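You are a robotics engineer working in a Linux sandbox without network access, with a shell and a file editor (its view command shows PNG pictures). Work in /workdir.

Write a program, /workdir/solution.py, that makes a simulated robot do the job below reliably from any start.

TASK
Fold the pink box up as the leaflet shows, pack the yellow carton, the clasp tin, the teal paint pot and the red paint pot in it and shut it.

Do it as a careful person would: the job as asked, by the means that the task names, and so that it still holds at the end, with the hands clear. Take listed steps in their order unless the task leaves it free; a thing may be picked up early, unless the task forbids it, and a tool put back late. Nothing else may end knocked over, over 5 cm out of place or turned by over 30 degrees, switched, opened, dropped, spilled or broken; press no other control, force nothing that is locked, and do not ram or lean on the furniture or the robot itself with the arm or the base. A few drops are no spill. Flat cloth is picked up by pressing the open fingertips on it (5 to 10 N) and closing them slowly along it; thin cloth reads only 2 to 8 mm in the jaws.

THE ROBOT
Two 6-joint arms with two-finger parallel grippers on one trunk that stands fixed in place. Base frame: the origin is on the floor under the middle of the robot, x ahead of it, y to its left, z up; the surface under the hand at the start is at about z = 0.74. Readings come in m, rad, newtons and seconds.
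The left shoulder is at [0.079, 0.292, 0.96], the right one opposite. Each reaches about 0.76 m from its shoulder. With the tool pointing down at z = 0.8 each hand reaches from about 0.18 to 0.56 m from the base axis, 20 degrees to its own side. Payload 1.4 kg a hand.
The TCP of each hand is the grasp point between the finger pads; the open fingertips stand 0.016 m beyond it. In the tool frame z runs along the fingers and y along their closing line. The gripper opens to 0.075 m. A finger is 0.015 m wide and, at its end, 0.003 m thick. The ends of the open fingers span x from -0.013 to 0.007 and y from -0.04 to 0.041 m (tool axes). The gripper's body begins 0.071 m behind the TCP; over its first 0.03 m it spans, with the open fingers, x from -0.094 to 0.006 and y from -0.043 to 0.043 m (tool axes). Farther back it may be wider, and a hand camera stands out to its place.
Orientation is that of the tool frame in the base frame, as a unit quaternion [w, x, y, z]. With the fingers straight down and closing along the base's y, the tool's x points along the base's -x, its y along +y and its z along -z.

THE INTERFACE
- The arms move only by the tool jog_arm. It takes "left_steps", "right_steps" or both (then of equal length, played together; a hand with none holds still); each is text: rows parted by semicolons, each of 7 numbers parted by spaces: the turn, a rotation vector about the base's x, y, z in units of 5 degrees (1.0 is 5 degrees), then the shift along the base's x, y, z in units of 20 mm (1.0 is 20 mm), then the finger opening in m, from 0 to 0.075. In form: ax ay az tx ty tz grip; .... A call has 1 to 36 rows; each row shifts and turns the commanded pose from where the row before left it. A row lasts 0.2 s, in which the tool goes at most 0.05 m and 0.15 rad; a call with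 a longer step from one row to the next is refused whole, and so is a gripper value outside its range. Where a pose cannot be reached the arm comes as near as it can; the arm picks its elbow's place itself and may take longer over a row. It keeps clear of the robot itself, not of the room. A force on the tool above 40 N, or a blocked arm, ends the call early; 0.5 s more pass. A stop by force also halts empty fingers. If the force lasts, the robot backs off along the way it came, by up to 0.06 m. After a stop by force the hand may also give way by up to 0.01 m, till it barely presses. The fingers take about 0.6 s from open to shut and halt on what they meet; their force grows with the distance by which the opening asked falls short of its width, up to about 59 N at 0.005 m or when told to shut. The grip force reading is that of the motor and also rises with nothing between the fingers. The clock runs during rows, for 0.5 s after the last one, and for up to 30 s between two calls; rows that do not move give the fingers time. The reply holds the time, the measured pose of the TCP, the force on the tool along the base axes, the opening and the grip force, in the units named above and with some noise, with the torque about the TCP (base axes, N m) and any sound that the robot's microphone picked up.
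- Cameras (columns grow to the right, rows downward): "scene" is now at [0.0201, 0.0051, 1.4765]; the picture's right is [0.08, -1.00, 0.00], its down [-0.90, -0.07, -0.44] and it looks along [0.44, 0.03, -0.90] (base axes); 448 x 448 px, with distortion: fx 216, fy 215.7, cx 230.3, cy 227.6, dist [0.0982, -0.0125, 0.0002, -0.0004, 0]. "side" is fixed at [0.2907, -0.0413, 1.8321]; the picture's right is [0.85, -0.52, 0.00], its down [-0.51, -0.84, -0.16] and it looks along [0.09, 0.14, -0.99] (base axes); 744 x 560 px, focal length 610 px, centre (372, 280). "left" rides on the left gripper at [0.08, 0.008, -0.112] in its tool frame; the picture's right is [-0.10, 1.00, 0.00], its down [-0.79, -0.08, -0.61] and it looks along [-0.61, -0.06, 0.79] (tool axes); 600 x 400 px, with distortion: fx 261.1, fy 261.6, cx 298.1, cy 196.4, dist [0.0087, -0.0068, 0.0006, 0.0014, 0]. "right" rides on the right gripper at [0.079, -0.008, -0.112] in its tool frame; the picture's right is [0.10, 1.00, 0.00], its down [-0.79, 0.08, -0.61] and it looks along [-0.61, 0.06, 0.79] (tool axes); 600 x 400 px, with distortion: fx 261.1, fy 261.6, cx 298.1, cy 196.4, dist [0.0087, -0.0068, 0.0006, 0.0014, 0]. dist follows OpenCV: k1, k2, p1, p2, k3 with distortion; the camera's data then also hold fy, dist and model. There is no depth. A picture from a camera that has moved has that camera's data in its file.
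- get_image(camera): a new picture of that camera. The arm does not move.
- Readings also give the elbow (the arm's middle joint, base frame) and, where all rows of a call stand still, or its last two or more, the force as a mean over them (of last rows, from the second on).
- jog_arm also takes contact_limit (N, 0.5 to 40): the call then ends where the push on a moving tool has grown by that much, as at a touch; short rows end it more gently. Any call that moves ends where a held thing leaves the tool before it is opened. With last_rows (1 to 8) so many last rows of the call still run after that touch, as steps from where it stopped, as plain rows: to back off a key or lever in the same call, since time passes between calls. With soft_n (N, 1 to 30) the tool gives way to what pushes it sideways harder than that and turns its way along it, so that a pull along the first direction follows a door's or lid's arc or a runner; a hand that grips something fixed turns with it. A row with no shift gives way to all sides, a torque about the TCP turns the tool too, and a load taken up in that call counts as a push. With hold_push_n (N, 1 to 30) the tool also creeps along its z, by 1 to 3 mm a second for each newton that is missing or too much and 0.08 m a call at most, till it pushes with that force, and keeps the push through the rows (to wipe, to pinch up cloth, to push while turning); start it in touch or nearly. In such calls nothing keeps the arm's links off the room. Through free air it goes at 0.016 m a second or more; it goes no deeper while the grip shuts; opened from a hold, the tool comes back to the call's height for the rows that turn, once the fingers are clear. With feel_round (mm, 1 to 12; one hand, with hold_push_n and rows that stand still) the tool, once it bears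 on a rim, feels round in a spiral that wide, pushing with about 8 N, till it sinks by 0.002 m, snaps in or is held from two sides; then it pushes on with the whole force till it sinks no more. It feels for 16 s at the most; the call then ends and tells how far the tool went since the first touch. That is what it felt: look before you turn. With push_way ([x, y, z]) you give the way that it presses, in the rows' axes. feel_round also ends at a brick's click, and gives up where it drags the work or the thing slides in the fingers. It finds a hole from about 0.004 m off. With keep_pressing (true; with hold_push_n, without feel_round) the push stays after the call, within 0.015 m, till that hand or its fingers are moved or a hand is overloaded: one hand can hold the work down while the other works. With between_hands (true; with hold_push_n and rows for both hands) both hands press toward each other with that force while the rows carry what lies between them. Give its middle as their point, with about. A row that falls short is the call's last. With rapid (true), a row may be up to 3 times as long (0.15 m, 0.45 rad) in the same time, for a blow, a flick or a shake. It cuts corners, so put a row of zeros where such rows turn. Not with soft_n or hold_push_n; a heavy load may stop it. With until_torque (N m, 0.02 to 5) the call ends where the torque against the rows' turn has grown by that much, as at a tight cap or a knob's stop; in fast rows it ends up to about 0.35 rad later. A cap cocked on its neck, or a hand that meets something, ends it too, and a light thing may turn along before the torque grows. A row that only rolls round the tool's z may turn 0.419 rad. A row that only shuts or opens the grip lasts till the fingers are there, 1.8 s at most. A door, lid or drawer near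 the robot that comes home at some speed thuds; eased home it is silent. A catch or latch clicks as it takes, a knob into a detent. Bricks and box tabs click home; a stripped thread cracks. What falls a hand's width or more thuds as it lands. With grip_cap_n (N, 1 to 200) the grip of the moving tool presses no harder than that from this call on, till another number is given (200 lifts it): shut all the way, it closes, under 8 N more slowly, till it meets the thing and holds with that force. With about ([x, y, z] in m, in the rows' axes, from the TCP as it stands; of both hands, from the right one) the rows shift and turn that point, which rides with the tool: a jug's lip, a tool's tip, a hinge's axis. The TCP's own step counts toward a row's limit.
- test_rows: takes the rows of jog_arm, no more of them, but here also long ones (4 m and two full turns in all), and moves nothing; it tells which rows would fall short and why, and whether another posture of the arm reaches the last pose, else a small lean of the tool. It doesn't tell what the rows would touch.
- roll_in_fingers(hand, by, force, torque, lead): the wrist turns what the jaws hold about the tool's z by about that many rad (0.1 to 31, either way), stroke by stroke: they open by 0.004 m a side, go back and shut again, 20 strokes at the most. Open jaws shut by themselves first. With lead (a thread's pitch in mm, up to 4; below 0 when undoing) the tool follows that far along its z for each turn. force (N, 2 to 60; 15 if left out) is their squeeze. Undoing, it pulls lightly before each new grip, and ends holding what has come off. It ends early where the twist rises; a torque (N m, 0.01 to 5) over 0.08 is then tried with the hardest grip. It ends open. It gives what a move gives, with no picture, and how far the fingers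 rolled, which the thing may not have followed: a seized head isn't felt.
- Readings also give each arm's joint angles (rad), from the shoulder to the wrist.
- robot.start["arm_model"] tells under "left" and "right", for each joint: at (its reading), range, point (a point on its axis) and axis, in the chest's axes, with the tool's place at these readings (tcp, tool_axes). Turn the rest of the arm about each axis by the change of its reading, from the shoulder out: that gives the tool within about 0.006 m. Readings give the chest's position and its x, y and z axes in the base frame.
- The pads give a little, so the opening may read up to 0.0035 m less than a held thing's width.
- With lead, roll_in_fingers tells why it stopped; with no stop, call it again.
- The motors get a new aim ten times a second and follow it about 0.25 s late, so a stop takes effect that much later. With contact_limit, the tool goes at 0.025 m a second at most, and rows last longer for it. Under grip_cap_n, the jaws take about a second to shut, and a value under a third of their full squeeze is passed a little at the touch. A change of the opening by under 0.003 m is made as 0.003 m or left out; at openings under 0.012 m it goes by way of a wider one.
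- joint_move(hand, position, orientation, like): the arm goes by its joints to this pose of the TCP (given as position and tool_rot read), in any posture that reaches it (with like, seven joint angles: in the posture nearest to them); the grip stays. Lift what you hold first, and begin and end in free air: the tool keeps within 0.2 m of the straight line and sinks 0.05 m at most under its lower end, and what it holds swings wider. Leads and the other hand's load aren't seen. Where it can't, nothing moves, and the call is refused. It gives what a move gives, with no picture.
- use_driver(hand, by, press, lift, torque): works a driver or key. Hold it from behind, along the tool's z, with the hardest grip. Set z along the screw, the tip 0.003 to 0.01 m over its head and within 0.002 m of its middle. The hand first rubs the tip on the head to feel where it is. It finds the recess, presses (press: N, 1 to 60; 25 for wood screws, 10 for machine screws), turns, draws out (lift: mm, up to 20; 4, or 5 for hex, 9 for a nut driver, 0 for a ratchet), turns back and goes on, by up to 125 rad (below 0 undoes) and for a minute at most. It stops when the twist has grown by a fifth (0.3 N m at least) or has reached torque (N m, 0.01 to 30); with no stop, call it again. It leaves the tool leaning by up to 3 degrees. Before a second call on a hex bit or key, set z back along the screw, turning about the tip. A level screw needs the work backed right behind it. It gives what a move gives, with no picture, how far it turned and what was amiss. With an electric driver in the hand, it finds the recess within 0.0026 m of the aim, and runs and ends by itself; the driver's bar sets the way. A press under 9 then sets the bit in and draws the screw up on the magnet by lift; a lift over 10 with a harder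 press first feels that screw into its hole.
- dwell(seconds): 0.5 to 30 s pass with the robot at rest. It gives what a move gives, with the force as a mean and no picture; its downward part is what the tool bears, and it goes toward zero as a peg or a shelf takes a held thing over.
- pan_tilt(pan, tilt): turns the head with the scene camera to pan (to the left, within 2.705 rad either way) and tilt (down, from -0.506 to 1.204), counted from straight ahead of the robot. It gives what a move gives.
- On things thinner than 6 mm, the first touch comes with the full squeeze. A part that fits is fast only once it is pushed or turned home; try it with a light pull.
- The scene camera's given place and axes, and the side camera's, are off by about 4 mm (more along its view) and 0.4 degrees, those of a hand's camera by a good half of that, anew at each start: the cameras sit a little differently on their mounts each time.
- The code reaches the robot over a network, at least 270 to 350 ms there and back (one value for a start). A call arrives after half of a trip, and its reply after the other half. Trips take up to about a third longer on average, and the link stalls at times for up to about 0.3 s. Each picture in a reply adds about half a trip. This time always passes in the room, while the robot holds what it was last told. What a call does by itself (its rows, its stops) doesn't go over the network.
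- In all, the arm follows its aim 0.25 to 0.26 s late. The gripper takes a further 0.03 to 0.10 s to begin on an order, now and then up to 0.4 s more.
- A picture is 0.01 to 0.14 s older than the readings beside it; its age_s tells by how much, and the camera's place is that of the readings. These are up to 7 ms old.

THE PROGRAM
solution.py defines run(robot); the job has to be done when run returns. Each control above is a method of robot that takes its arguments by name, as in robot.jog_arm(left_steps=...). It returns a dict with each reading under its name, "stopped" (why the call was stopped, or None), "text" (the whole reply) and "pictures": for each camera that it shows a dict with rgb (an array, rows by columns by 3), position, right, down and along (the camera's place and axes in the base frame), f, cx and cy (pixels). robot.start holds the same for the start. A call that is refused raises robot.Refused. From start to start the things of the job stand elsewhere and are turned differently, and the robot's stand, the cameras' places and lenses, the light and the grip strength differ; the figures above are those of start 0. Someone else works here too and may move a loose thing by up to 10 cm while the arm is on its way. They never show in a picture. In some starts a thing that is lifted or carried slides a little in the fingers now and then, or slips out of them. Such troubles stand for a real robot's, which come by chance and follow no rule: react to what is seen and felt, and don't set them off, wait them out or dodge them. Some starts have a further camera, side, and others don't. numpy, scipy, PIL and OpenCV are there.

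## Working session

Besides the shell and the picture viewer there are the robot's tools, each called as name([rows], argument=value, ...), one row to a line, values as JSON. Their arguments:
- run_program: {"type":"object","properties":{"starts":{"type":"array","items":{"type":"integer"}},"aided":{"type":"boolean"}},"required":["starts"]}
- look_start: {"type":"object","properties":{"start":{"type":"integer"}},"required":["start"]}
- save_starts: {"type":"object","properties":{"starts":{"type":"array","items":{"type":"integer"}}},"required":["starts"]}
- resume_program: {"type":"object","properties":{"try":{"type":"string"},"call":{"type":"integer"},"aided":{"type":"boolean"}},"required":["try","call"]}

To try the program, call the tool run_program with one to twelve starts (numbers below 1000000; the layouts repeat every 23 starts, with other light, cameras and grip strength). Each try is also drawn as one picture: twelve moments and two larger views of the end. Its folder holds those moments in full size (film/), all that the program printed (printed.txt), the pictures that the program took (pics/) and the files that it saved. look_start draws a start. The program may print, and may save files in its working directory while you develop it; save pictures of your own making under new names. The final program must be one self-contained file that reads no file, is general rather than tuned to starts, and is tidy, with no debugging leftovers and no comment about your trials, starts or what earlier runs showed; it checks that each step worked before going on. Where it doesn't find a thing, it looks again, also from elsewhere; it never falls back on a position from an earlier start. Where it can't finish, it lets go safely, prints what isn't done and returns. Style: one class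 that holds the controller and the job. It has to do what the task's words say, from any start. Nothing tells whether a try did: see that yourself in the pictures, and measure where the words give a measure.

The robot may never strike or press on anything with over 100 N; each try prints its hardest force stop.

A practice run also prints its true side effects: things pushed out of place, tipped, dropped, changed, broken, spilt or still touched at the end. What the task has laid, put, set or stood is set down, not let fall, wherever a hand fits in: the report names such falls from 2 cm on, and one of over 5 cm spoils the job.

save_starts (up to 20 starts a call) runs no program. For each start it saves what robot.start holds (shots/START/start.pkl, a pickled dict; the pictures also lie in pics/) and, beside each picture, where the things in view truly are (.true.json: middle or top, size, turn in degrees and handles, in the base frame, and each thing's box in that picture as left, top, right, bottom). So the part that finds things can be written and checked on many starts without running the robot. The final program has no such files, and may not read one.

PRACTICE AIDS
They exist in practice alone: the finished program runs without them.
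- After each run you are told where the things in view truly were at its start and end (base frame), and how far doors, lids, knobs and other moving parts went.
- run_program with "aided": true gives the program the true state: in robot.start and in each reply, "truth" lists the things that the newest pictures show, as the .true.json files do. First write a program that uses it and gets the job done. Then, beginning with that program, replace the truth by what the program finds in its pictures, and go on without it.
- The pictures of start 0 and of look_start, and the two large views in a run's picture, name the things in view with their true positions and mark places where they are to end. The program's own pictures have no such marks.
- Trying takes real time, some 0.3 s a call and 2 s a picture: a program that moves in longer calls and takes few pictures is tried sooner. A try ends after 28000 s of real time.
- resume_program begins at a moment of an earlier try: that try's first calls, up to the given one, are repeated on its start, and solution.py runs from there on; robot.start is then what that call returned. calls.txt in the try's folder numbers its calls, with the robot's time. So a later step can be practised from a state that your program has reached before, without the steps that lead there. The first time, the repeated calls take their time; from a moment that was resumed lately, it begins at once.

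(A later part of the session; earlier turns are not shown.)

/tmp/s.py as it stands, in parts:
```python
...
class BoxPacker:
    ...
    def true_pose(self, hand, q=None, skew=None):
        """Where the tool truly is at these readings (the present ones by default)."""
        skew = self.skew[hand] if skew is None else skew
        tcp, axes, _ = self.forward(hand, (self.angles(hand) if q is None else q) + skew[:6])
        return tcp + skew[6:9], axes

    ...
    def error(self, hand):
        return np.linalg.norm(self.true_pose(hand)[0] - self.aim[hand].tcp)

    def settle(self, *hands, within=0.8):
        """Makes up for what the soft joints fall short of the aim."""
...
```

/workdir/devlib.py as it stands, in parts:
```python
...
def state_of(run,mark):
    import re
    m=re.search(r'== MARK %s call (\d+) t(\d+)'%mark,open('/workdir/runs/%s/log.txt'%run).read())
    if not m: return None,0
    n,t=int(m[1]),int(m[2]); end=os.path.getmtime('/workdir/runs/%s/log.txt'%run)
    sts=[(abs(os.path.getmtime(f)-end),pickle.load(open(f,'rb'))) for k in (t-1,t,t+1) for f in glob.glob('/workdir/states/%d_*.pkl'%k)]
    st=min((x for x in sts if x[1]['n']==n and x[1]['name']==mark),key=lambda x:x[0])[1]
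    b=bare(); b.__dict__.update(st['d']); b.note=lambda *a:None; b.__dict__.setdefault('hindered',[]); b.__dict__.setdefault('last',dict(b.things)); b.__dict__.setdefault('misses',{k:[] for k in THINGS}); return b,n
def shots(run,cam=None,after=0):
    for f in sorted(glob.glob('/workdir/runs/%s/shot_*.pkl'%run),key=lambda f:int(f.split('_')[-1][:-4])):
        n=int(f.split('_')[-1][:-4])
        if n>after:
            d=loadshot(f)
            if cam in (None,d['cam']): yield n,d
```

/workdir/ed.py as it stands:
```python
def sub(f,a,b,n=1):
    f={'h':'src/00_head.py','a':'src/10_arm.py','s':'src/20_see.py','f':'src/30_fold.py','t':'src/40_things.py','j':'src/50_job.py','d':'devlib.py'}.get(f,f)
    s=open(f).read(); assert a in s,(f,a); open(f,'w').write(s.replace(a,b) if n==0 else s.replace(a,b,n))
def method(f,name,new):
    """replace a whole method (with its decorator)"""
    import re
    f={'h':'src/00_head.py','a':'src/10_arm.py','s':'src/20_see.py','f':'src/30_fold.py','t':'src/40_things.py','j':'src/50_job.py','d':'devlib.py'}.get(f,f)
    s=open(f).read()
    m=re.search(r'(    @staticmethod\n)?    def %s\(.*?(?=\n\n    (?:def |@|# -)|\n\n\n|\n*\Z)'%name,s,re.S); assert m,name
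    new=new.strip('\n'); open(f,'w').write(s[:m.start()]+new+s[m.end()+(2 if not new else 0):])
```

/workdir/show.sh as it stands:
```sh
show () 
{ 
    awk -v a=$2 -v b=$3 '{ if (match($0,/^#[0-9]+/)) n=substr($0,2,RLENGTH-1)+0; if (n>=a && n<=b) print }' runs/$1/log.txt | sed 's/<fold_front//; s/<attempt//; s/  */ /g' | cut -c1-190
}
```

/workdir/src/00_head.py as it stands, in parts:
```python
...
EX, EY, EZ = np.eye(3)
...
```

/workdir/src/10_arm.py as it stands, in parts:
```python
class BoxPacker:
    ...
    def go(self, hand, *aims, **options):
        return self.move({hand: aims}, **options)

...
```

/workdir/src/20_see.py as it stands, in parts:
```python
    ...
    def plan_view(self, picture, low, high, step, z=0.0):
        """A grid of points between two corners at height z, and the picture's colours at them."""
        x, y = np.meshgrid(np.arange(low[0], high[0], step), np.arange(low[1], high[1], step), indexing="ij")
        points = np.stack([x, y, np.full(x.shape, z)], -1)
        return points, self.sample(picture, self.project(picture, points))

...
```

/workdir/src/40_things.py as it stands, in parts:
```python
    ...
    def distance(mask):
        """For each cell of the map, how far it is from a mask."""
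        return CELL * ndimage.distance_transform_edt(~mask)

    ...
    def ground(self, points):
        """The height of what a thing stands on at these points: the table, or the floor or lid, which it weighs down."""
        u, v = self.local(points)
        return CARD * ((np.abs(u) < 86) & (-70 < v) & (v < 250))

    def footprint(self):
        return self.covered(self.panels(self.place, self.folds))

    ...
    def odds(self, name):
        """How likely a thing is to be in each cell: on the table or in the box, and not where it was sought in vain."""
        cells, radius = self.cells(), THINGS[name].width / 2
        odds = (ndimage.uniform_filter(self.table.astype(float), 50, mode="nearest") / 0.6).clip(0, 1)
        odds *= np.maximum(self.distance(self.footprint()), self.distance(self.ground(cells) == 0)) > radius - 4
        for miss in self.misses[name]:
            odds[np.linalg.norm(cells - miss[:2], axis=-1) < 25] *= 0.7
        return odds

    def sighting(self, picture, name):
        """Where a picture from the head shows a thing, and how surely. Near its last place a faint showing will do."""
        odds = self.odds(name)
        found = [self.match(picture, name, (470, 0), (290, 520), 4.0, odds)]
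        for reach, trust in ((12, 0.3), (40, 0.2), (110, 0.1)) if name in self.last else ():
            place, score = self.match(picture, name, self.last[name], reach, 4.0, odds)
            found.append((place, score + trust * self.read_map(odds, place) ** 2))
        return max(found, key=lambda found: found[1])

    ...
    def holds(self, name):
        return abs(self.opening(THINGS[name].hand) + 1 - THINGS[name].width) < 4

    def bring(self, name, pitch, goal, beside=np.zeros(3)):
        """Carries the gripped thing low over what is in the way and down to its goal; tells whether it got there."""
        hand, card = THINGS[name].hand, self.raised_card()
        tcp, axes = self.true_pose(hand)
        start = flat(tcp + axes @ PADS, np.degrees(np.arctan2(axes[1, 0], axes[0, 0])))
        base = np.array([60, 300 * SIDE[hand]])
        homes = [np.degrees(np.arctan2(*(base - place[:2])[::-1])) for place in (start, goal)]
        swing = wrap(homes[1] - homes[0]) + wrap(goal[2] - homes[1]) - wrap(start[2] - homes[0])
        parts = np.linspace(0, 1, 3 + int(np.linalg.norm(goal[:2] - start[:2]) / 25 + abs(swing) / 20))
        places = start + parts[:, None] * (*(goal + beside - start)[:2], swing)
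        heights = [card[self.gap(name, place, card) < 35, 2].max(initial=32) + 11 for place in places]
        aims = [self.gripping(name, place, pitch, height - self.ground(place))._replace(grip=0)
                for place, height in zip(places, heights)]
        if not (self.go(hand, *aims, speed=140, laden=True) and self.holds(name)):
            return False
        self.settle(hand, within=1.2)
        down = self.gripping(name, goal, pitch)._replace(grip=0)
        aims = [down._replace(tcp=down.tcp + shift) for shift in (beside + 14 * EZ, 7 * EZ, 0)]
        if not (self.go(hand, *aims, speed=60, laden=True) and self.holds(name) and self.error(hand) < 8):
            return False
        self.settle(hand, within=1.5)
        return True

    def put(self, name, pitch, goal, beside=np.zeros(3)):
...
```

```bash
cd /workdir && cat > v8.py <<'E'
from devlib import *
ims=[]
for run in ('092_start122','092_start133','083_start105'):
    b,n0=state_of(run,'fold_flap')
    n,d=next(shots(run,'scene',n0)); p=d['pic']
    _,col=b.plan_view(p,MAP_LOW,MAP_HIGH,CELL); im=col.clip(0,255).astype(np.uint8)
    im=cv2.resize(im,None,fx=3,fy=3); t=cv2.resize(b.table.astype(np.uint8),None,fx=3,fy=3,interpolation=0)
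    im[cv2.morphologyEx(t,cv2.MORPH_GRADIENT,np.ones((2,2)))>0]=(0,0,255)
    for k in THINGS:
        s=b.sighting(p,k); c=((s[0][:2]-MAP_LOW)/CELL*3+1).astype(int); cv2.circle(im,(int(c[1]),int(c[0])),22,(255,0,0),1)
        print(run,k,s,np.array(d['T'][k]['centre'][:2])*1e3)
    ims.append(im[::-1,::-1])
Image.fromarray(np.vstack(ims)).resize((700,1200)).save('v/m.png')
E
python v8.py; grep "LOOK\|MARK\|>>\|note\|TROUBLE" runs/092_start133/log.txt | sed -n '/fold_flap/,$p' | cut -c1-150
```

```text
092_start122 yellow carton (array([ 559. , -258.5,    0. ]), np.float64(0.8840823251119765)) [ 558. -260.]
092_start122 clasp tin (array([ 324. , -303.5,    0. ]), np.float64(0.4875695818543687)) [ 371. -346.]
092_start122 teal paint pot (array([392., 308.,   0.]), np.float64(0.975042708714803)) [396. 303.]
092_start122 red paint pot (array([533.5, 332.5,   0. ]), np.float64(0.9681675672396677)) [537. 327.]
092_start133 yellow carton (array([ 350. , -377.5,    1. ]), np.float64(0.8870126870222679)) [ 347. -383.]
092_start133 clasp tin (array([ 698., -190.,    0.]), np.float64(1.0473393461920997)) [ 691. -198.]
092_start133 teal paint pot (array([537., 298.,   0.]), np.float64(0.9943870457735928)) [534. 287.]
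092_start133 red paint pot (array([392.5, 252.5,   0. ]), np.float64(1.0284777296913994)) [390. 242.]
083_start105 yellow carton (array([ 558.5, -303. ,    1. ]), np.float64(0.9878390549659248)) [ 570. -305.]
083_start105 clasp tin (array([ 334. , -293.5,    0. ]), np.float64(0.9059944161818092)) [ 346. -294.]
083_start105 teal paint pot (array([492., 291.,   0.]), np.float64(0.9604123115539551)) [502. 291.]
083_start105 red paint pot (array([549.5, 340. ,   0. ]), np.float64(0.993530413839552)) [560. 341.]
== MARK fold_flap call 341 t646 LS=90 RS=89 LBE=86 RBE=85 WT=81 BW=14 LW=100 RW=99 FL=55 | 398 66 1 y-180 t0
   LOOK #348 share 0.85 [ 400.    73.8 -179.4] err [2.  7.8 0.6] 
   note seen yellow carton [ 343.5 -380.     0. ] 0.58 6.96 T [ 347. -383.  180.]
   note seen yellow carton [ 340. -381.   -1.] 0.56 3.64 T [ 347. -383.  180.]
   note seen yellow carton [ 343.  -381.5   -1. ] 0.59 3.04 T [ 347. -383.  180.]
   note seen yellow carton [ 340.5 -381.     0. ] 0.56 2.55 T [ 347. -383.  180.]
   LOOK #377 share 0.84 [ 406.8   79.5 -183. ] err [   2.8    8.5 -360. ] 
   note seen yellow carton [ 346.9 -382.     1. ] 0.55 7.16 T [ 350. -385. -180.]
   note seen yellow carton [ 343.9 -383.5    0. ] 0.57 3.35 T [ 350. -385. -180.]
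   note seen yellow carton [ 346.4 -383.5    0. ] 0.58 2.5 T [ 350. -385. -180.]
   LOOK #403 share 0.86 [ 411.8   83.  -185.3] err [   3.8    8.  -360.3] 
   note seen yellow carton [ 348.8 -383.9    0. ] 0.57 6.18 T [ 352. -387. -180.]
   note seen yellow carton [ 345.8 -385.4    0. ] 0.54 3.35 T [ 352. -387. -180.]
   note seen yellow carton [ 347.8 -384.9    0. ] 0.58 2.06 T [ 352. -387. -180.]
   LOOK #423 share 0.85 [ 410.3   84.8 -185.1] err [   1.3    9.8 -360.1] 
   note seen clasp tin [ 691.  -193.5    0. ] 0.67 7.83 T [ 691. -198.  -95.]
   note seen clasp tin [ 690.  -196.5    0. ] 0.67 3.16 T [ 691. -198.  -95.]
   note seen clasp tin [ 692.  -195.5    0. ] 0.71 2.24 T [ 691. -198.  -95.]
   LOOK #448 share 0.85 [ 411.1   84.  -185.2] err [   2.1    9.  -360.2] 
   note seen clasp tin [ 535.  -221.5    0. ] 0.67 2.69 T [ 537. -225.  -65.]
   note seen clasp tin [ 534.5 -222.5    0. ] 0.68 1.12 T [ 537. -225.  -65.]
   LOOK #466 share 0.84 [ 412.4   84.2 -185.4] err [   3.4    9.2 -360.4] 
   note seen teal paint pot [533.5 294.    0. ] 0.75 5.32 T [ 534.  287. -171.]
   note seen teal paint pot [532.5 293.    0. ] 0.76 1.41 T [ 534.  287. -171.]
   LOOK #486 share 0.83 [ 410.5   84.4 -185.1] err [   1.5    9.4 -360.1] 
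   note seen red paint pot [388.5 248.    0. ] 0.8 5.66 T [ 390.  242. -135.]
   note seen red paint pot [388.5 249.    0. ] 0.81 1.0 T [ 390.  242. -135.]
   LOOK #509 share 0.80 [ 411.2   83.5 -185.3] err [   2.2    8.5 -360.3] 
   note showing 0.54 0.54 0.78 0.45
== MARK pack_all call 510 t962 LS=90 RS=89 RFE=90 LBE=85 RBE=85 FW=89 WT=81 IW=98 BW=14 RW=99 | 409 75 1 y175 t0
   LOOK #540 share 0.84 [ 417.6   90.3 -185.8] err [   5.6    8.3 -359.8] BW 82/87 LID 96/94
   LOOK #540 share 0.83 [ 417.5   90.3 -185.9] err [   5.5    8.3 -359.9] BW 82/87 LID 95/94
   note showing 0.29 0.52 0.19 0.16
== MARK close call 541 t1020 RS=90 RFE=90 RBE=90 FW=89 WT=81 IW=98 BW=87 LID=94 RW=99 FL=85 | 412 82 1 y174 t0
```

View /workdir/v/m.png

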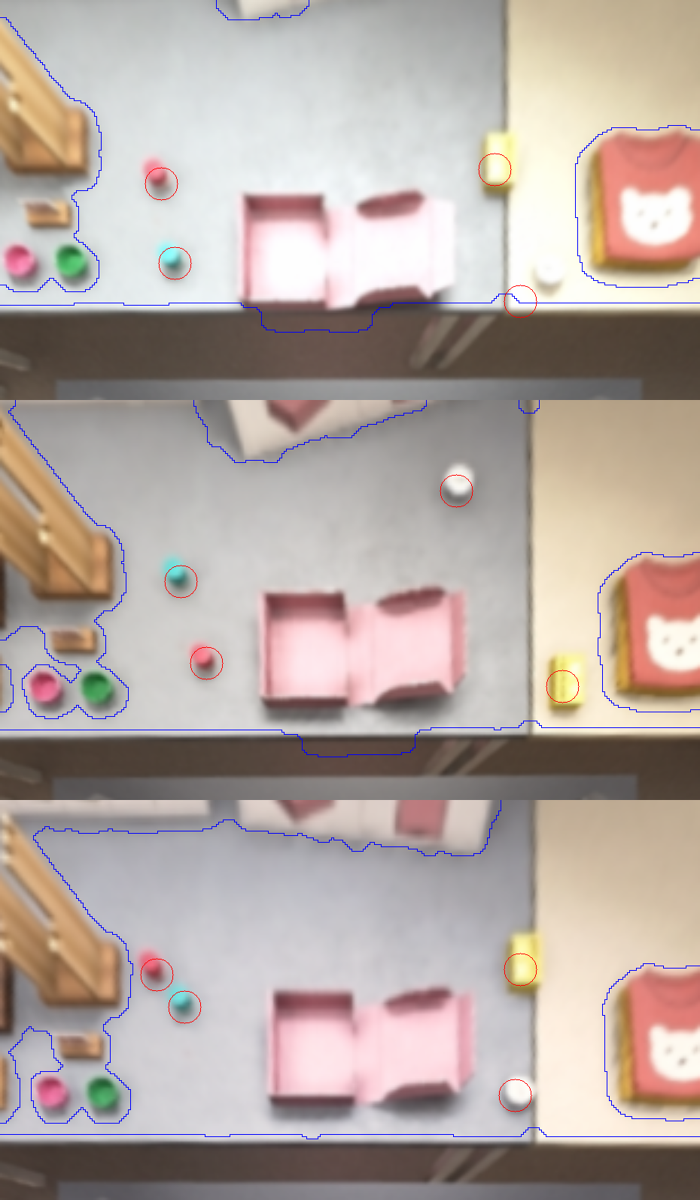

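```bash
cd /workdir && . ./show.sh; show 092_start133 348 424 | grep -v "park\|note\|travel" | head -70; sed -n 75,243p src/10_arm.py
```

```text
#350 t676 settle<spy<take r tip [ 54.9 450.6 65.5] err [ 1. -0.2 -0.5] F [ 3 -1 1] w70 | 398 66 1 y-180 t0
#358 t684 grip<take<pack r tip [ 62.8 453.8 7.2] err [-0.6 -0.3 1.2] F [0 0 3] w70 | 398 66 1 y-180 t0
#359 t687 grip<take<pack r tip [ 63. 453.1 6.4] err [-0.4 -1.1 0.4] F [0 0 0] w47 | 398 66 1 y-180 t0
#360 t692 bring<put<pack r tip [27.1 20.4 63.7] err [ 1. 0.4 -0.1] F [ 4 5 -1] w47 | 398 66 1 y-180 t0
#361 t695 bring<put<pack r tip [21.9 16.6 17.3] err [-3.9 -3.3 8.6] F [ 1 -1 17] w47 | 404 71 1 y177 t0
#362 t700 bring<put<pack r tip [ 65.8 452.8 49.6] err [ 2.3 -1.4 0.6] F [ 4 -2 0] w47 | 404 71 1 y177 t0
#363 t701 settle<bring<put r tip [ 64.2 453.5 48.8] err [ 0.7 -0.7 -0.2] F [ 2 -1 0] w47 | 404 71 1 y177 t0
#364 t703 bring<put<pack r tip [ 60.9 456.1 9.3] err [-2.4 1.9 3.2] F [ 5 -2 23] w48 | 404 71 1 y177 t0
#365 t704 settle<bring<put r tip [ 59.7 454.9 7.4] err [-3.5 0.8 1.2] F [ 5 0 21] w48 | 404 71 1 y177 t0
#366 t705 settle<bring<put r tip [ 59.6 454.9 7.1] err [-3.5 0.7 0.9] F [ 2 0 17] w47 | 404 71 1 y177 t0
#367 t706 settle<bring<put r tip [ 59.5 455.2 6.9] err [-3.7 1. 0.7] F [ 5 -1 16] w47 | 404 71 1 y177 t0
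#368 t707 release<put<pack r tip [ 59.4 455.3 7. ] err [-3.8 1.1 0.8] F [ 4 0 16] w47 | 404 71 1 y177 t0
#369 t708 release<put<pack r tip [ 67.8 453.4 2.7] err [ 4.2 -0.7 -3.3] F [1 1 2] w57 | 404 71 1 y177 t0
#370 t709 release<put<pack r tip [ 69.6 452.9 71.5] err [ 5.8 -1.2 -4.4] F [ 0 0 -3] w57 | 404 71 1 y177 t0
 LOOK #377 share 0.84 [ 406.8 79.5 -183. ] err [ 2.8 8.5 -360. ] 
#384 t741 grip<take<pack r tip [ 35.7 465.8 5.9] err [ 0.2 0.4 -0.1] F [3 0 3] w70 | 404 71 1 y177 t0
#385 t744 grip<take<pack r tip [ 35.9 466. 5.9] err [ 0.4 0.5 -0.1] F [0 0 0] w47 | 404 71 1 y177 t0
#386 t749 bring<put<pack r tip [27.2 19.9 63. ] err [ 1.1 -0. -0.8] F [ 3 7 -1] w47 | 404 71 1 y177 t0
#387 t750 settle<bring<put r tip [26.2 20. 63.6] err [ 0.1 -0. -0.2] F [ 3 5 -1] w47 | 404 71 1 y177 t0
#388 t752 bring<put<pack r tip [23.3 15.7 15. ] err [-2.7 -4.2 6.4] F [ 2 1 12] w47 | 408 75 1 y175 t0
#389 t758 bring<put<pack r tip [ 37.2 465.3 48.3] err [ 1.6 -0.1 -0.7] F [ 2 -1 -1] w47 | 408 75 1 y175 t0
#390 t759 settle<bring<put r tip [ 36.1 466.1 48.7] err [ 0.5 0.6 -0.3] F [-3 1 -1] w47 | 408 75 1 y175 t0
#391 t760 bring<put<pack r tip [ 35.3 466.1 8.1] err [-0.3 0.6 2. ] F [ 4 -1 14] w47 | 408 75 1 y175 t0
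#392 t762 settle<bring<put r tip [ 35.2 466.4 7.7] err [-0.3 0.9 1.6] F [ 5 -2 19] w47 | 408 75 1 y175 t0
#393 t763 settle<bring<put r tip [ 34.5 465.3 6.9] err [-1. -0.2 0.9] F [ 6 -1 21] w48 | 408 75 1 y175 t0
#394 t764 release<put<pack r tip [ 34.1 465.3 6.8] err [-1.3 -0.2 0.8] F [ 6 -1 20] w47 | 408 75 1 y175 t0
#395 t765 release<put<pack r tip [ 35.1 464.6 4.6] err [-0.4 -0.8 -1.5] F [0 1 4] w57 | 408 75 1 y175 t0
#396 t766 release<put<pack r tip [ 34.6 463.1 72.9] err [-0.8 -2.3 -3.1] F [ 0 1 -3] w57 | 408 75 1 y175 t0
 LOOK #403 share 0.86 [ 411.8 83. -185.3] err [ 3.8 8. -360.3] 
#409 t797 settle<spy<take r tip [ 20.5 473. 51.7] err [-0.9 0.6 0.6] F [3 0 0] w70 | 408 75 1 y175 t0
#411 t800 grip<take<pack r tip [ 19.1 470.8 5.6] err [-0.3 -0.9 -0.5] F [0 1 2] w70 | 408 75 1 y175 t0
#412 t802 grip<take<pack r tip [ 19.1 471.2 5.3] err [-0.3 -0.5 -0.8] F [1 0 0] w47 | 408 75 1 y175 t0
#413 t808 bring<put<pack r tip [26.6 18.4 63.2] err [ 0.6 -1.5 -0.6] F [3 8 0] w47 | 408 75 1 y175 t0
#414 t809 settle<bring<put r tip [26. 19.2 63.2] err [-0. -0.7 -0.6] F [ 0 -2 0] w47 | 408 75 1 y175 t0
#415 t811 bring<put<pack r tip [27.5 19.8 12.1] err [ 1.4 -0.2 3.5] F [3 2 9] w47 | 409 75 1 y175 t0
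#416 t812 settle<bring<put r tip [27.1 20.5 11.3] err [1. 0.4 2.7] F [ 6 7 12] w47 | 409 75 1 y175 t0
#417 t813 settle<bring<put r tip [26.9 20.8 10.5] err [0.8 0.7 1.9] F [ 7 7 13] w47 | 409 75 1 y175 t0
#418 t814 settle<bring<put r tip [26.9 21.2 9.9] err [0.7 1.1 1.4] F [ 8 7 16] w47 | 409 75 1 y175 t0
#419 t815 release<put<pack r tip [26.9 21.2 9.9] err [0.7 1.1 1.4] F [ 8 6 17] w47 | 409 75 1 y175 t0
#420 t816 release<put<pack r tip [25.8 19.5 6.3] err [-0.3 -0.6 -2.2] F [2 1 9] w57 | 409 75 1 y175 t0
#421 t817 release<put<pack r tip [24.1 18.7 69.6] err [-2. -1.3 -9. ] F [ 2 5 -2] w57 | 409 75 1 y175 t0
 LOOK #423 share 0.85 [ 410.3 84.8 -185.1] err [ 1.3 9.8 -360.1] 
        skew = self.skew[hand] if skew is None else skew
        tcp, axes, _ = self.forward(hand, (self.angles(hand) if q is None else q) + skew[:6])
        return tcp + skew[6:9], axes

    def joints(self, hand, aim):
        """The readings at which the tool truly is at its aim."""
        return self.inverse(hand, aim.tcp - self.skew[hand][6:9], aim.axes) - self.skew[hand][:6]

    def slack(self, hand, aim):
        """How far the arm is from its joint limits and from full stretch at this aim (rad)."""
        q = self.joints(hand, aim)
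        return min(*(q - JOINT_RANGE[:, 0]), *(JOINT_RANGE[:, 1] - q), (q[2] - ELBOW_KINK - 0.25) / 2)

    # ------------------------------------------------------------------ moving

    @staticmethod
    def stance(hand, out, tilt=0.0, pitch=0.0):
        """Tool axes with the jaws closing along `out`.

        The hand leans towards `out` by `tilt` and towards its camera by `pitch`. The camera is on
        the robot's side or on the hand's own.
        """
        camera = np.cross(EZ, out)
        camera = camera * np.sign(camera @ (-1, 0.7 * SIDE[hand], 0))
        upright = np.column_stack([camera, np.cross(camera, EZ), -EZ])
        return about(np.cross(EZ, out), tilt) @ about(np.cross(EZ, camera), pitch) @ upright

    @staticmethod
    def tip_at(point, axes, grip=0.0, finger=None, force=(0, 0, 0)):
        """The aim that puts a fingertip at a point: the one on the side `finger`, else their middle."""
        shift = 0 if finger is None else np.sign(axes[:, 1] @ finger) * grip / 2
        return Aim(point - axes @ (0, shift, FINGER_END), axes, grip, np.array(force, float))

    def tip(self, hand, finger=None):
        """Where that fingertip is now."""
        tcp, axes = self.true_pose(hand)
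        return tcp - self.tip_at(np.zeros(3), axes, self.opening(hand), finger).tcp

    def opening(self, hand):
        return 1e3 * self.reading[hand + "_gripper_width"]

    def sync(self, hand):
        """Takes the measured pose for the commanded one."""
        self.sent[hand] = self.forward(hand, self.angles(hand))[:2]
        grip = self.aim[hand].grip if hand in self.aim else min(75.0, self.opening(hand))
        self.aim[hand] = Aim(*self.true_pose(hand), grip, np.zeros(3))
        self.lead[hand], self.heading[hand] = np.zeros(6), np.zeros(6)

    def rows(self, hand, aims, speed):
        """The jog rows along straight lines through the aims, made up for the give and friction of the joints."""
        rows, start, (tcp, axes), heading = [], self.aim[hand], self.sent[hand], self.heading[hand]
        before = self.joints(hand, start)
        for index, end in enumerate(aims):
            swing = turn_of(end.axes @ start.axes.T)
            count = max(1, int(np.ceil(max(np.linalg.norm(end.tcp - start.tcp) / (0.2 * speed),
                                           np.linalg.norm(swing) / 0.14))))
            for part in np.arange(1, count + 1) / count:
                aim = Aim(start.tcp + part * (end.tcp - start.tcp), turn(part * swing) @ start.axes,
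                          start.grip + part * (end.grip - start.grip), start.force + part * (end.force - start.force))
                q = self.joints(hand, aim)
                heading, before = np.clip(heading + (q - before) / 0.002, -1, 1), q
                load = np.r_[aim.force, np.cross(FINGER_END * aim.axes[:, 2], aim.force)] @ self.forward(hand, q)[2]
                q = q + self.lead[hand] + JOINT_FRICTION * heading + load / JOINT_STIFFNESS
                next_tcp, next_axes, _ = self.forward(hand, np.clip(q, *(JOINT_RANGE + (0.02, -0.02)).T))
                step = np.r_[np.degrees(turn_of(next_axes @ axes.T)) / 5, (next_tcp - tcp) / 20]
                split = int(max(np.linalg.norm(step[:3]) / 1.7, np.linalg.norm(step[3:]) / 2.45)) + 1
                text = " ".join(f"{x:.4f}" for x in (*step / split, aim.grip / 1e3))
                tcp, axes = next_tcp, next_axes
                rows += [Row(text, aim, (tcp, axes), heading, aims[index:])] * split
            start = end
        return rows

    def move(self, paths, speed=200.0, laden=False, **options):
        """Takes each hand in `paths` through its aims; tells whether they got there unhindered.

        Card that springs out of the fingers ends a call, too. Unless the hand is `laden`, it goes on then.
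        """
        rows = {hand: self.rows(hand, aims, speed) for hand, aims in paths.items()}
        length = max(map(len, rows.values()))
        for own in rows.values():
            own += [own[-1]._replace(text=f"0 0 0 0 0 0 {own[-1].aim.grip / 1e3:.4f}")] * (length - len(own))
        for first in range(0, length, 36):
            steps = {hand + "_steps": ";".join(row.text for row in own[first:first + 36]) for hand, own in rows.items()}
            self.reading = self.robot.jog_arm(**steps, **options)
            self.clicks += self.reading["text"].count("click")
            ended = re.search(r"(?:stopped in|out of reach.*?) row (\d+)", self.reading["text"])
            last = {hand: own[:first + (int(ended[1]) if ended else 36)][-1] for hand, own in rows.items()}
            for hand, row in last.items():
                _, self.aim[hand], self.sent[hand], self.heading[hand], _ = row
            if self.reading["stopped"]:
                onward = "left the tool" in self.reading["text"] and not laden
                rest = {hand: [aim] for hand, aim in self.aim.items() if hand not in paths and aim.force.any()}
                rest.update({hand: row.rest for hand, row in last.items() if onward})
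                for hand in SIDE:
                    self.sync(hand)
                return bool(rest) and self.move(rest, speed, **options) and onward
            if ended:
                return False
        return True

    def go(self, hand, *aims, **options):
        return self.move({hand: aims}, **options)

    def shifted(self, hand, shift, **changes):
        """The hand's present aim, shifted and without force."""
        aim = self.aim[hand]
        return aim._replace(**{"tcp": aim.tcp + shift, "force": np.zeros(3), **changes})

    def route(self, hand, goal, over):
        """Aims that lead to the goal by the joints, with the TCP at least `over` high on the way."""
        ends = [aim._replace(tcp=flat(aim.tcp, max(over, aim.tcp[2])), force=np.zeros(3))
                for aim in (self.aim[hand], goal)]
        first, last = (self.joints(hand, aim) for aim in ends)
        count = 1 + int(max(np.linalg.norm(ends[1].tcp - ends[0].tcp) / 35,
                            np.linalg.norm(turn_of(ends[1].axes @ ends[0].axes.T)) / 0.13))
        aims = ends[:1] if ends[0].tcp[2] > self.aim[hand].tcp[2] + 1 else []
        for part in np.arange(1, count + 1) / count:
            tcp, axes = self.true_pose(hand, first + part * (last - first))
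            aims.append(goal._replace(tcp=flat(tcp, max(tcp[2], over)), axes=axes, force=np.zeros(3)))
        return aims + [goal]

    def travel(self, goals, over=110.0):
        """Brings each hand in `goals` to its aim through free air."""
        for _ in range(2):
            for hand in goals:
                self.lead[hand] = np.zeros(6)
            arrived = self.move({hand: self.route(hand, goal, over) for hand, goal in goals.items()})
            astray = [hand for hand, goal in goals.items() if not arrived or self.error(hand) > 6.5
                      or np.abs(self.joints(hand, goal) - self.angles(hand)).max() > 0.025]
            for hand in astray:
                self.sync(hand)
            if not arrived:
                raise Stuck("an arm was stopped on its way")
            if not astray:
                return

    def error(self, hand):
        return np.linalg.norm(self.true_pose(hand)[0] - self.aim[hand].tcp)

    def settle(self, *hands, within=0.8):
        """Makes up for what the soft joints fall short of the aim."""
        for _ in range(3):
            off = [hand for hand in hands if self.error(hand) > within]
            if not off:
                return
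            for hand in off:
                short = np.clip(self.joints(hand, self.aim[hand]) - self.angles(hand), -0.03, 0.03)
                self.lead[hand] += 0.75 * short
                self.heading[hand] = np.clip(self.heading[hand] + np.clip(short / 0.002, -1.2, 1.2), -1, 1)
            self.move({hand: [self.aim[hand]] for hand in off})

    def parked(self, hand):
        return Aim(np.array([250.0, 280 * SIDE[hand], 280]), self.stance(hand, EY, pitch=20),
                   self.aim[hand].grip, np.zeros(3))

    def park(self, *hands):
        goals = {hand: self.parked(hand) for hand in hands
                 if np.linalg.norm(self.aim[hand].tcp - self.parked(hand).tcp) > 20}
        if goals:
            self.travel(goals, over=130)

    def swing_aside(self):
        """Both hands from their parking places to where they hide nothing from the head camera."""
        aims = {}
        for hand, side in SIDE.items():
            swing, base = about(EZ, 45 * side), np.array([60.0, 300 * side, 0])
            aim = self.parked(hand)
            aims[hand] = aim._replace(tcp=base + swing @ (aim.tcp - base), axes=swing @ aim.axes)
        self.travel(aims)
```

```bash
cd /workdir && cat > e11.py <<'E'
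from ed import *
sub('t','''((12, 0.3), (40, 0.2), (110, 0.1))''','''((12, 0.42), (40, 0.2), (110, 0.1))''')
sub('t','''        odds *= np.maximum(self.distance(self.footprint()), self.distance(self.ground(cells) == 0)) > radius - 4
''','''        odds *= np.maximum(self.distance(self.footprint()), self.distance(self.ground(cells) == 0)) > radius - 4
        if self.last:
            odds *= (0.6 + self.distance(~self.table) / 30).clip(0, 1)
''')
sub('t','''        aims = [down._replace(tcp=down.tcp + shift) for shift in (beside + 14 * EZ, 7 * EZ, 0)]
        if not (self.go(hand, *aims, speed=60, laden=True) and self.holds(name) and self.error(hand) < 8):
            return False
        self.settle(hand, within=1.5)
        return True
''','''        aims = [down._replace(tcp=down.tcp + shift) for shift in (beside + 14 * EZ, 6 * EZ)]
        if not (self.go(hand, *aims, speed=60, laden=True) and self.holds(name) and self.error(hand) < 9):
            return False
        if self.true_pose(hand)[0][2] < aims[-1].tcp[2] + 2.5:
            self.settle(hand, within=1.5)
            self.go(hand, down, speed=40)
        return True
''')
sub('t','''        """Carries the gripped thing low over what is in the way and down to its goal; tells whether it got there."""
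''','''        """Carries the gripped thing low over what is in the way and down to its goal; tells whether it got there.

        A thing that has slid in the fingers comes to stand a little early.
        """
''')
E
python e11.py; python v8.py | grep tin; cat stub.py; cp stub.py solution.py
```

```text
092_start122 clasp tin (array([ 373., -349.,    0.]), np.float64(0.5192384372604046)) [ 371. -346.]
092_start133 clasp tin (array([ 698., -190.,    0.]), np.float64(1.1673393461920998)) [ 691. -198.]
083_start105 clasp tin (array([ 334. , -293.5,    0. ]), np.float64(1.0259944161818093)) [ 346. -294.]
import sys; sys.path.insert(0,'/workdir')
from devlib import *
def run(robot):
    play(robot)
```

run_program(starts=[122,72,92,80,133,136,137,138,139,140,141,142], aided=true)

```text
start 122: the program ran to its end; ended at 927 s after 501 calls; force stops 0; side effects: none; picture: runs/093_start122/film.png
truly, at the start (base frame, m): pink box middle [0.454, 0.056, 0.741], turned -90.0 degrees; yellow carton middle [0.575, -0.137, 0.753], turned 44.0 degrees; pink box inside top [0.456, 0.056, 0.743], turned -90.0 degrees; clasp tin middle [0.394, -0.148, 0.751], turned 115.0 degrees; teal paint pot middle [0.393, 0.245, 0.756], turned 75.0 degrees; red paint pot middle [0.547, 0.218, 0.756], turned -141.0 degrees; pink box right front ear middle [0.356, -0.052, 0.741], turned to -0.0 degrees (shut 90.0, open 0.0); pink box wall top middle [0.334, 0.057, 0.741], turned to -0.0 degrees (shut 90.0, open 0.0); pink box right side middle [0.453, -0.053, 0.741], turned to 0.0 degrees (shut 90.0, open 0.0); pink box inner wall middle [0.308, 0.057, 0.741], turned to -0.0 degrees (shut 90.0, open 0.0); pink box front wall middle [0.36, 0.057, 0.741],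 turned to -0.0 degrees (shut 90.0, open 0.0); pink box left front ear middle [0.358, 0.166, 0.741], turned to -0.0 degrees (shut 90.0, open 0.0); pink box left side middle [0.455, 0.165, 0.741], turned to 0.0 degrees (shut 90.0, open 0.0); pink box right back ear middle [0.547, -0.053, 0.741], turned to 0.0 degrees (shut 90.0, open 0.0); pink box back wall middle [0.548, 0.055, 0.741], turned to -0.0 degrees (shut 90.0, open 0.0); pink box left back ear middle [0.548, 0.164, 0.741], turned to 0.0 degrees (shut 90.0, open 0.0)
truly, at the end (base frame, m): pink box middle [0.405, 0.102, 0.741], turned -180.0 degrees; yellow carton middle [0.378, 0.081, 0.756], turned 0.0 degrees; pink box inside top [0.405, 0.1, 0.743], turned -180.0 degrees; clasp tin middle [0.45, 0.081, 0.754], turned 85.0 degrees; teal paint pot middle [0.436, 0.13, 0.759], turned 0.0 degrees; red paint pot middle [0.375, 0.128, 0.759], turned 144.0 degrees; pink box wall top middle [0.405, 0.171, 0.787], turned to 82.1 degrees (shut 90.0, open 0.0); pink box front wall middle [0.405, 0.174, 0.764], turned to 89.4 degrees (shut 90.0, open 0.0); pink box inner wall middle [0.405, 0.167, 0.765], turned to 96.9 degrees (shut 90.0, open 0.0); pink box right side middle [0.319, 0.102, 0.764], turned to 89.3 degrees (shut 90.0, open 0.0); pink box right lid wing middle [0.326, 0.099, 0.767], turned to 99.8 degrees (shut 90.0, open 0.0); pink box lid flap middle [0.405, 0.163, 0.764], turned to 87.7 degrees (shut 90.0, open 0.0); pink box lid middle [0.405, 0.097, 0.784], turned to 92.5 degrees (shut 90.0, open 0.0); pink box left front ear middle [0.463, 0.171, 0.764], turned to 89.6 degrees (shut 90.0, open 0.0); pink box right back ear middle [0.344, 0.033, 0.764], turned to 89.5 degrees (shut 90.0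, open 0.0); pink box left lid wing middle [0.485, 0.099, 0.767], turned to 99.7 degrees (shut 90.0, open 0.0)
truly, parts that move: pink box right front ear turns from 90 (shut) to 0 (open) degrees: -0 at the start, -27.7 to 151.8 on the way, 89.6 at the end; pink box wall top turns from 90 (shut) to 0 (open) degrees: -0 at the start, -0 to 98.5 on the way, 82.1 at the end; pink box right side turns from 90 (shut) to 0 (open) degrees: 0 at the start, -0.1 to 146.2 on the way, 89.3 at the end; pink box inner wall turns from 90 (shut) to 0 (open) degrees: -0 at the start, -0 to 108.9 on the way, 96.9 at the end; pink box front wall turns from 90 (shut) to 0 (open) degrees: -0 at the start, -0.1 to 90.7 on the way, 89.4 at the end; pink box left front ear turns from 90 (shut) to 0 (open) degrees: -0 at the start, -24.9 to 150.9 on the way, 89.6 at the end; pink box left side turns from 90 (shut) to 0 (open) degrees: 0 at the start, 0 to 145.4 on the way, 89.8 at the end; pink box right back ear turns from 90 (shut) to 0 (open) degrees: 0 at the start, -27.7 to 160.5 on the way, 89.5 at the end
survey#54 clear_the_way#119 lay_blank#130 fold_sides#183 fold_ears#237 fold_front#285 fold_wings#351 fold_flap#383 pack_all#466 close#493 t926

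start 72: the program ran to its end; ended at 948 s after 532 calls; force stops 0; side effects: none; picture: runs/093_start72/film.png
truly, at the start (base frame, m): pink box middle [0.363, 0.109, 0.741], turned -77.0 degrees; yellow carton middle [0.327, -0.183, 0.753], turned -67.0 degrees; pink box inside top [0.365, 0.11, 0.743], turned -77.0 degrees; clasp tin middle [0.424, -0.08, 0.751], turned -44.0 degrees; teal paint pot middle [0.538, 0.335, 0.756], turned -155.0 degrees; red paint pot middle [0.379, 0.368, 0.756], turned 161.0 degrees; pink box right front ear middle [0.293, -0.018, 0.741], turned to -0.0 degrees (shut 90.0, open 0.0); pink box wall top middle [0.246, 0.083, 0.741], turned to -0.0 degrees (shut 90.0, open 0.0); pink box front wall middle [0.271, 0.089, 0.741], turned to -0.0 degrees (shut 90.0, open 0.0); pink box right side middle [0.387, 0.003, 0.741], turned to 0.0 degrees (shut 90.0, open 0.0); pink box inner wall middle [0.221, 0.077, 0.741], turned to -0.0 degrees (shut 90.0, open 0.0); pink box left side middle [0.339, 0.216, 0.741], turned to 0.0 degrees (shut 90.0, open 0.0); pink box left front ear middle [0.245, 0.195, 0.741], turned to -0.0 degrees (shut 90.0, open 0.0); pink box left back ear middle [0.431, 0.236, 0.741], turned to 0.0 degrees (shut 90.0, open 0.0); pink box right back ear middle [0.479, 0.024, 0.741], turned to 0.0 degrees (shut 90.0, open 0.0); pink box back wall middle [0.455, 0.13, 0.741], turned to -0.0 degrees (shut 90.0, open 0.0)
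truly, at the end (base frame, m): pink box middle [0.398, 0.106, 0.741], turned 179.0 degrees; yellow carton middle [0.372, 0.087, 0.756], turned -1.0 degrees; pink box inside top [0.398, 0.104, 0.743], turned 179.0 degrees; clasp tin middle [0.442, 0.086, 0.754], turned -74.0 degrees; teal paint pot middle [0.431, 0.137, 0.759], turned 115.0 degrees; red paint pot middle [0.366, 0.137, 0.759], turned 57.0 degrees; pink box right front ear middle [0.34, 0.175, 0.764], turned to 89.6 degrees (shut 90.0, open 0.0); pink box wall top middle [0.399, 0.175, 0.787], turned to 82.3 degrees (shut 90.0, open 0.0); pink box right side middle [0.311, 0.107, 0.764], turned to 89.4 degrees (shut 90.0, open 0.0); pink box front wall middle [0.399, 0.178, 0.764], turned to 89.4 degrees (shut 90.0, open 0.0); pink box right lid wing middle [0.319, 0.103, 0.768], turned to 99.5 degrees (shut 90.0, open 0.0); pink box inner wall middle [0.399, 0.171, 0.765], turned to 96.7 degrees (shut 90.0, open 0.0); pink box lid flap middle [0.398, 0.167, 0.765], turned to 86.3 degrees (shut 90.0, open 0.0); pink box lid middle [0.398, 0.099, 0.785], turned to 93.5 degrees (shut 90.0, open 0.0); green clay dish middle [0.29, 0.476, 0.751], turned -90.0 degrees; pink box left front ear middle [0.457, 0.174, 0.764], turned to 89.6 degrees (shut 90.0, open 0.0)
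truly, parts that move: pink box right front ear turns from 90 (shut) to 0 (open) degrees: -0 at the start, -30.1 to 148.9 on the way, 89.6 at the end; pink box wall top turns from 90 (shut) to 0 (open) degrees: -0 at the start, -0 to 98.2 on the way, 82.3 at the end; pink box front wall turns from 90 (shut) to 0 (open) degrees: -0 at the start, -0 to 90.7 on the way, 89.4 at the end; pink box right side turns from 90 (shut) to 0 (open) degrees: 0 at the start, -0.1 to 147.3 on the way, 89.4 at the end; pink box inner wall turns from 90 (shut) to 0 (open) degrees: -0 at the start, -0 to 110 on the way, 96.7 at the end; pink box left side turns from 90 (shut) to 0 (open) degrees: 0 at the start, 0 to 139.7 on the way, 89.3 at the end; pink box left front ear turns from 90 (shut) to 0 (open) degrees: -0 at the start, -8.2 to 150.2 on the way, 89.6 at the end; pink box left back ear turns from 90 (shut) to 0 (open) degrees: 0 at the start, -8.2 to 163.3 on the way, 89.4 at the end
survey#73 clear_the_way#106 lay_blank#117 fold_sides#170 fold_ears#224 fold_front#280 fold_wings#352 fold_flap#387 pack_all#494 close#524 t948

start 92: the program ran to its end; ended at 1363 s after 804 calls; force stops 2, the hardest at 47 N; side effects: none; picture: runs/093_start92/film.png
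truly, at the start (base frame, m): pink box middle [0.428, 0.017, 0.741], turned -59.0 degrees; yellow carton middle [0.317, -0.244, 0.753], turned -25.0 degrees; pink box inside top [0.429, 0.018, 0.743], turned -59.0 degrees; clasp tin middle [0.495, -0.202, 0.751], turned -50.0 degrees; teal paint pot middle [0.39, 0.206, 0.756], turned -142.0 degrees; red paint pot middle [0.271, 0.268, 0.756], turned 106.0 degrees; pink box inner wall middle [0.303, -0.058, 0.741], turned to 0.0 degrees (shut 90.0, open 0.0); pink box wall top middle [0.325, -0.045, 0.741], turned to -0.0 degrees (shut 90.0, open 0.0); pink box front wall middle [0.347, -0.031, 0.741], turned to -0.0 degrees (shut 90.0, open 0.0); pink box right front ear middle [0.401, -0.126, 0.741], turned to -0.0 degrees (shut 90.0, open 0.0); pink box left front ear middle [0.289, 0.061, 0.741], turned to -0.0 degrees (shut 90.0, open 0.0); pink box right side middle [0.484, -0.077, 0.741], turned to 0.0 degrees (shut 90.0, open 0.0); pink box left side middle [0.372, 0.111, 0.741], turned to 0.0 degrees (shut 90.0, open 0.0); pink box back wall middle [0.509, 0.065, 0.741], turned to -0.0 degrees (shut 90.0, open 0.0); pink box right back ear middle [0.564, -0.029, 0.741], turned to 0.0 degrees (shut 90.0, open 0.0); pink box left back ear middle [0.452, 0.158, 0.741], turned to 0.0 degrees (shut 90.0, open 0.0)
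truly, at the end (base frame, m): pink box middle [0.354, -0.007, 0.741], turned -88.0 degrees; yellow carton middle [0.342, -0.382, 0.753], turned 0.0 degrees; pink box inside top [0.356, -0.007, 0.743], turned -88.0 degrees; clasp tin middle [0.547, -0.273, 0.751], turned -65.0 degrees; teal paint pot middle [0.391, 0.263, 0.756], turned -127.0 degrees; red paint pot middle [0.271, 0.268, 0.756], turned 106.0 degrees; green clay dish middle [0.29, 0.426, 0.751], turned -90.0 degrees; pink box left side middle [0.352, 0.079, 0.764], turned to 90.5 degrees (shut 90.0, open 0.0); pink box right front ear middle [0.288, -0.068, 0.765], turned to 89.6 degrees (shut 90.0, open 0.0); pink box right side middle [0.357, -0.094, 0.764], turned to 88.8 degrees (shut 90.0, open 0.0); pink box left front ear middle [0.284, 0.048, 0.764], turned to 89.6 degrees (shut 90.0, open 0.0); price tag middle [0.375, 0.47, 0.765], turned -90.0 degrees; stepped side panel middle [0.5, 0.432, 0.854], turned -90.0 degrees; card holder middle [0.375, 0.47, 0.747], turned -90.0 degrees; pink box wall top middle [0.286, -0.009, 0.787], turned to 82.1 degrees (shut 90.0, open 0.0); pink clay dish middle [0.29, 0.514, 0.751], turned -90.0 degrees
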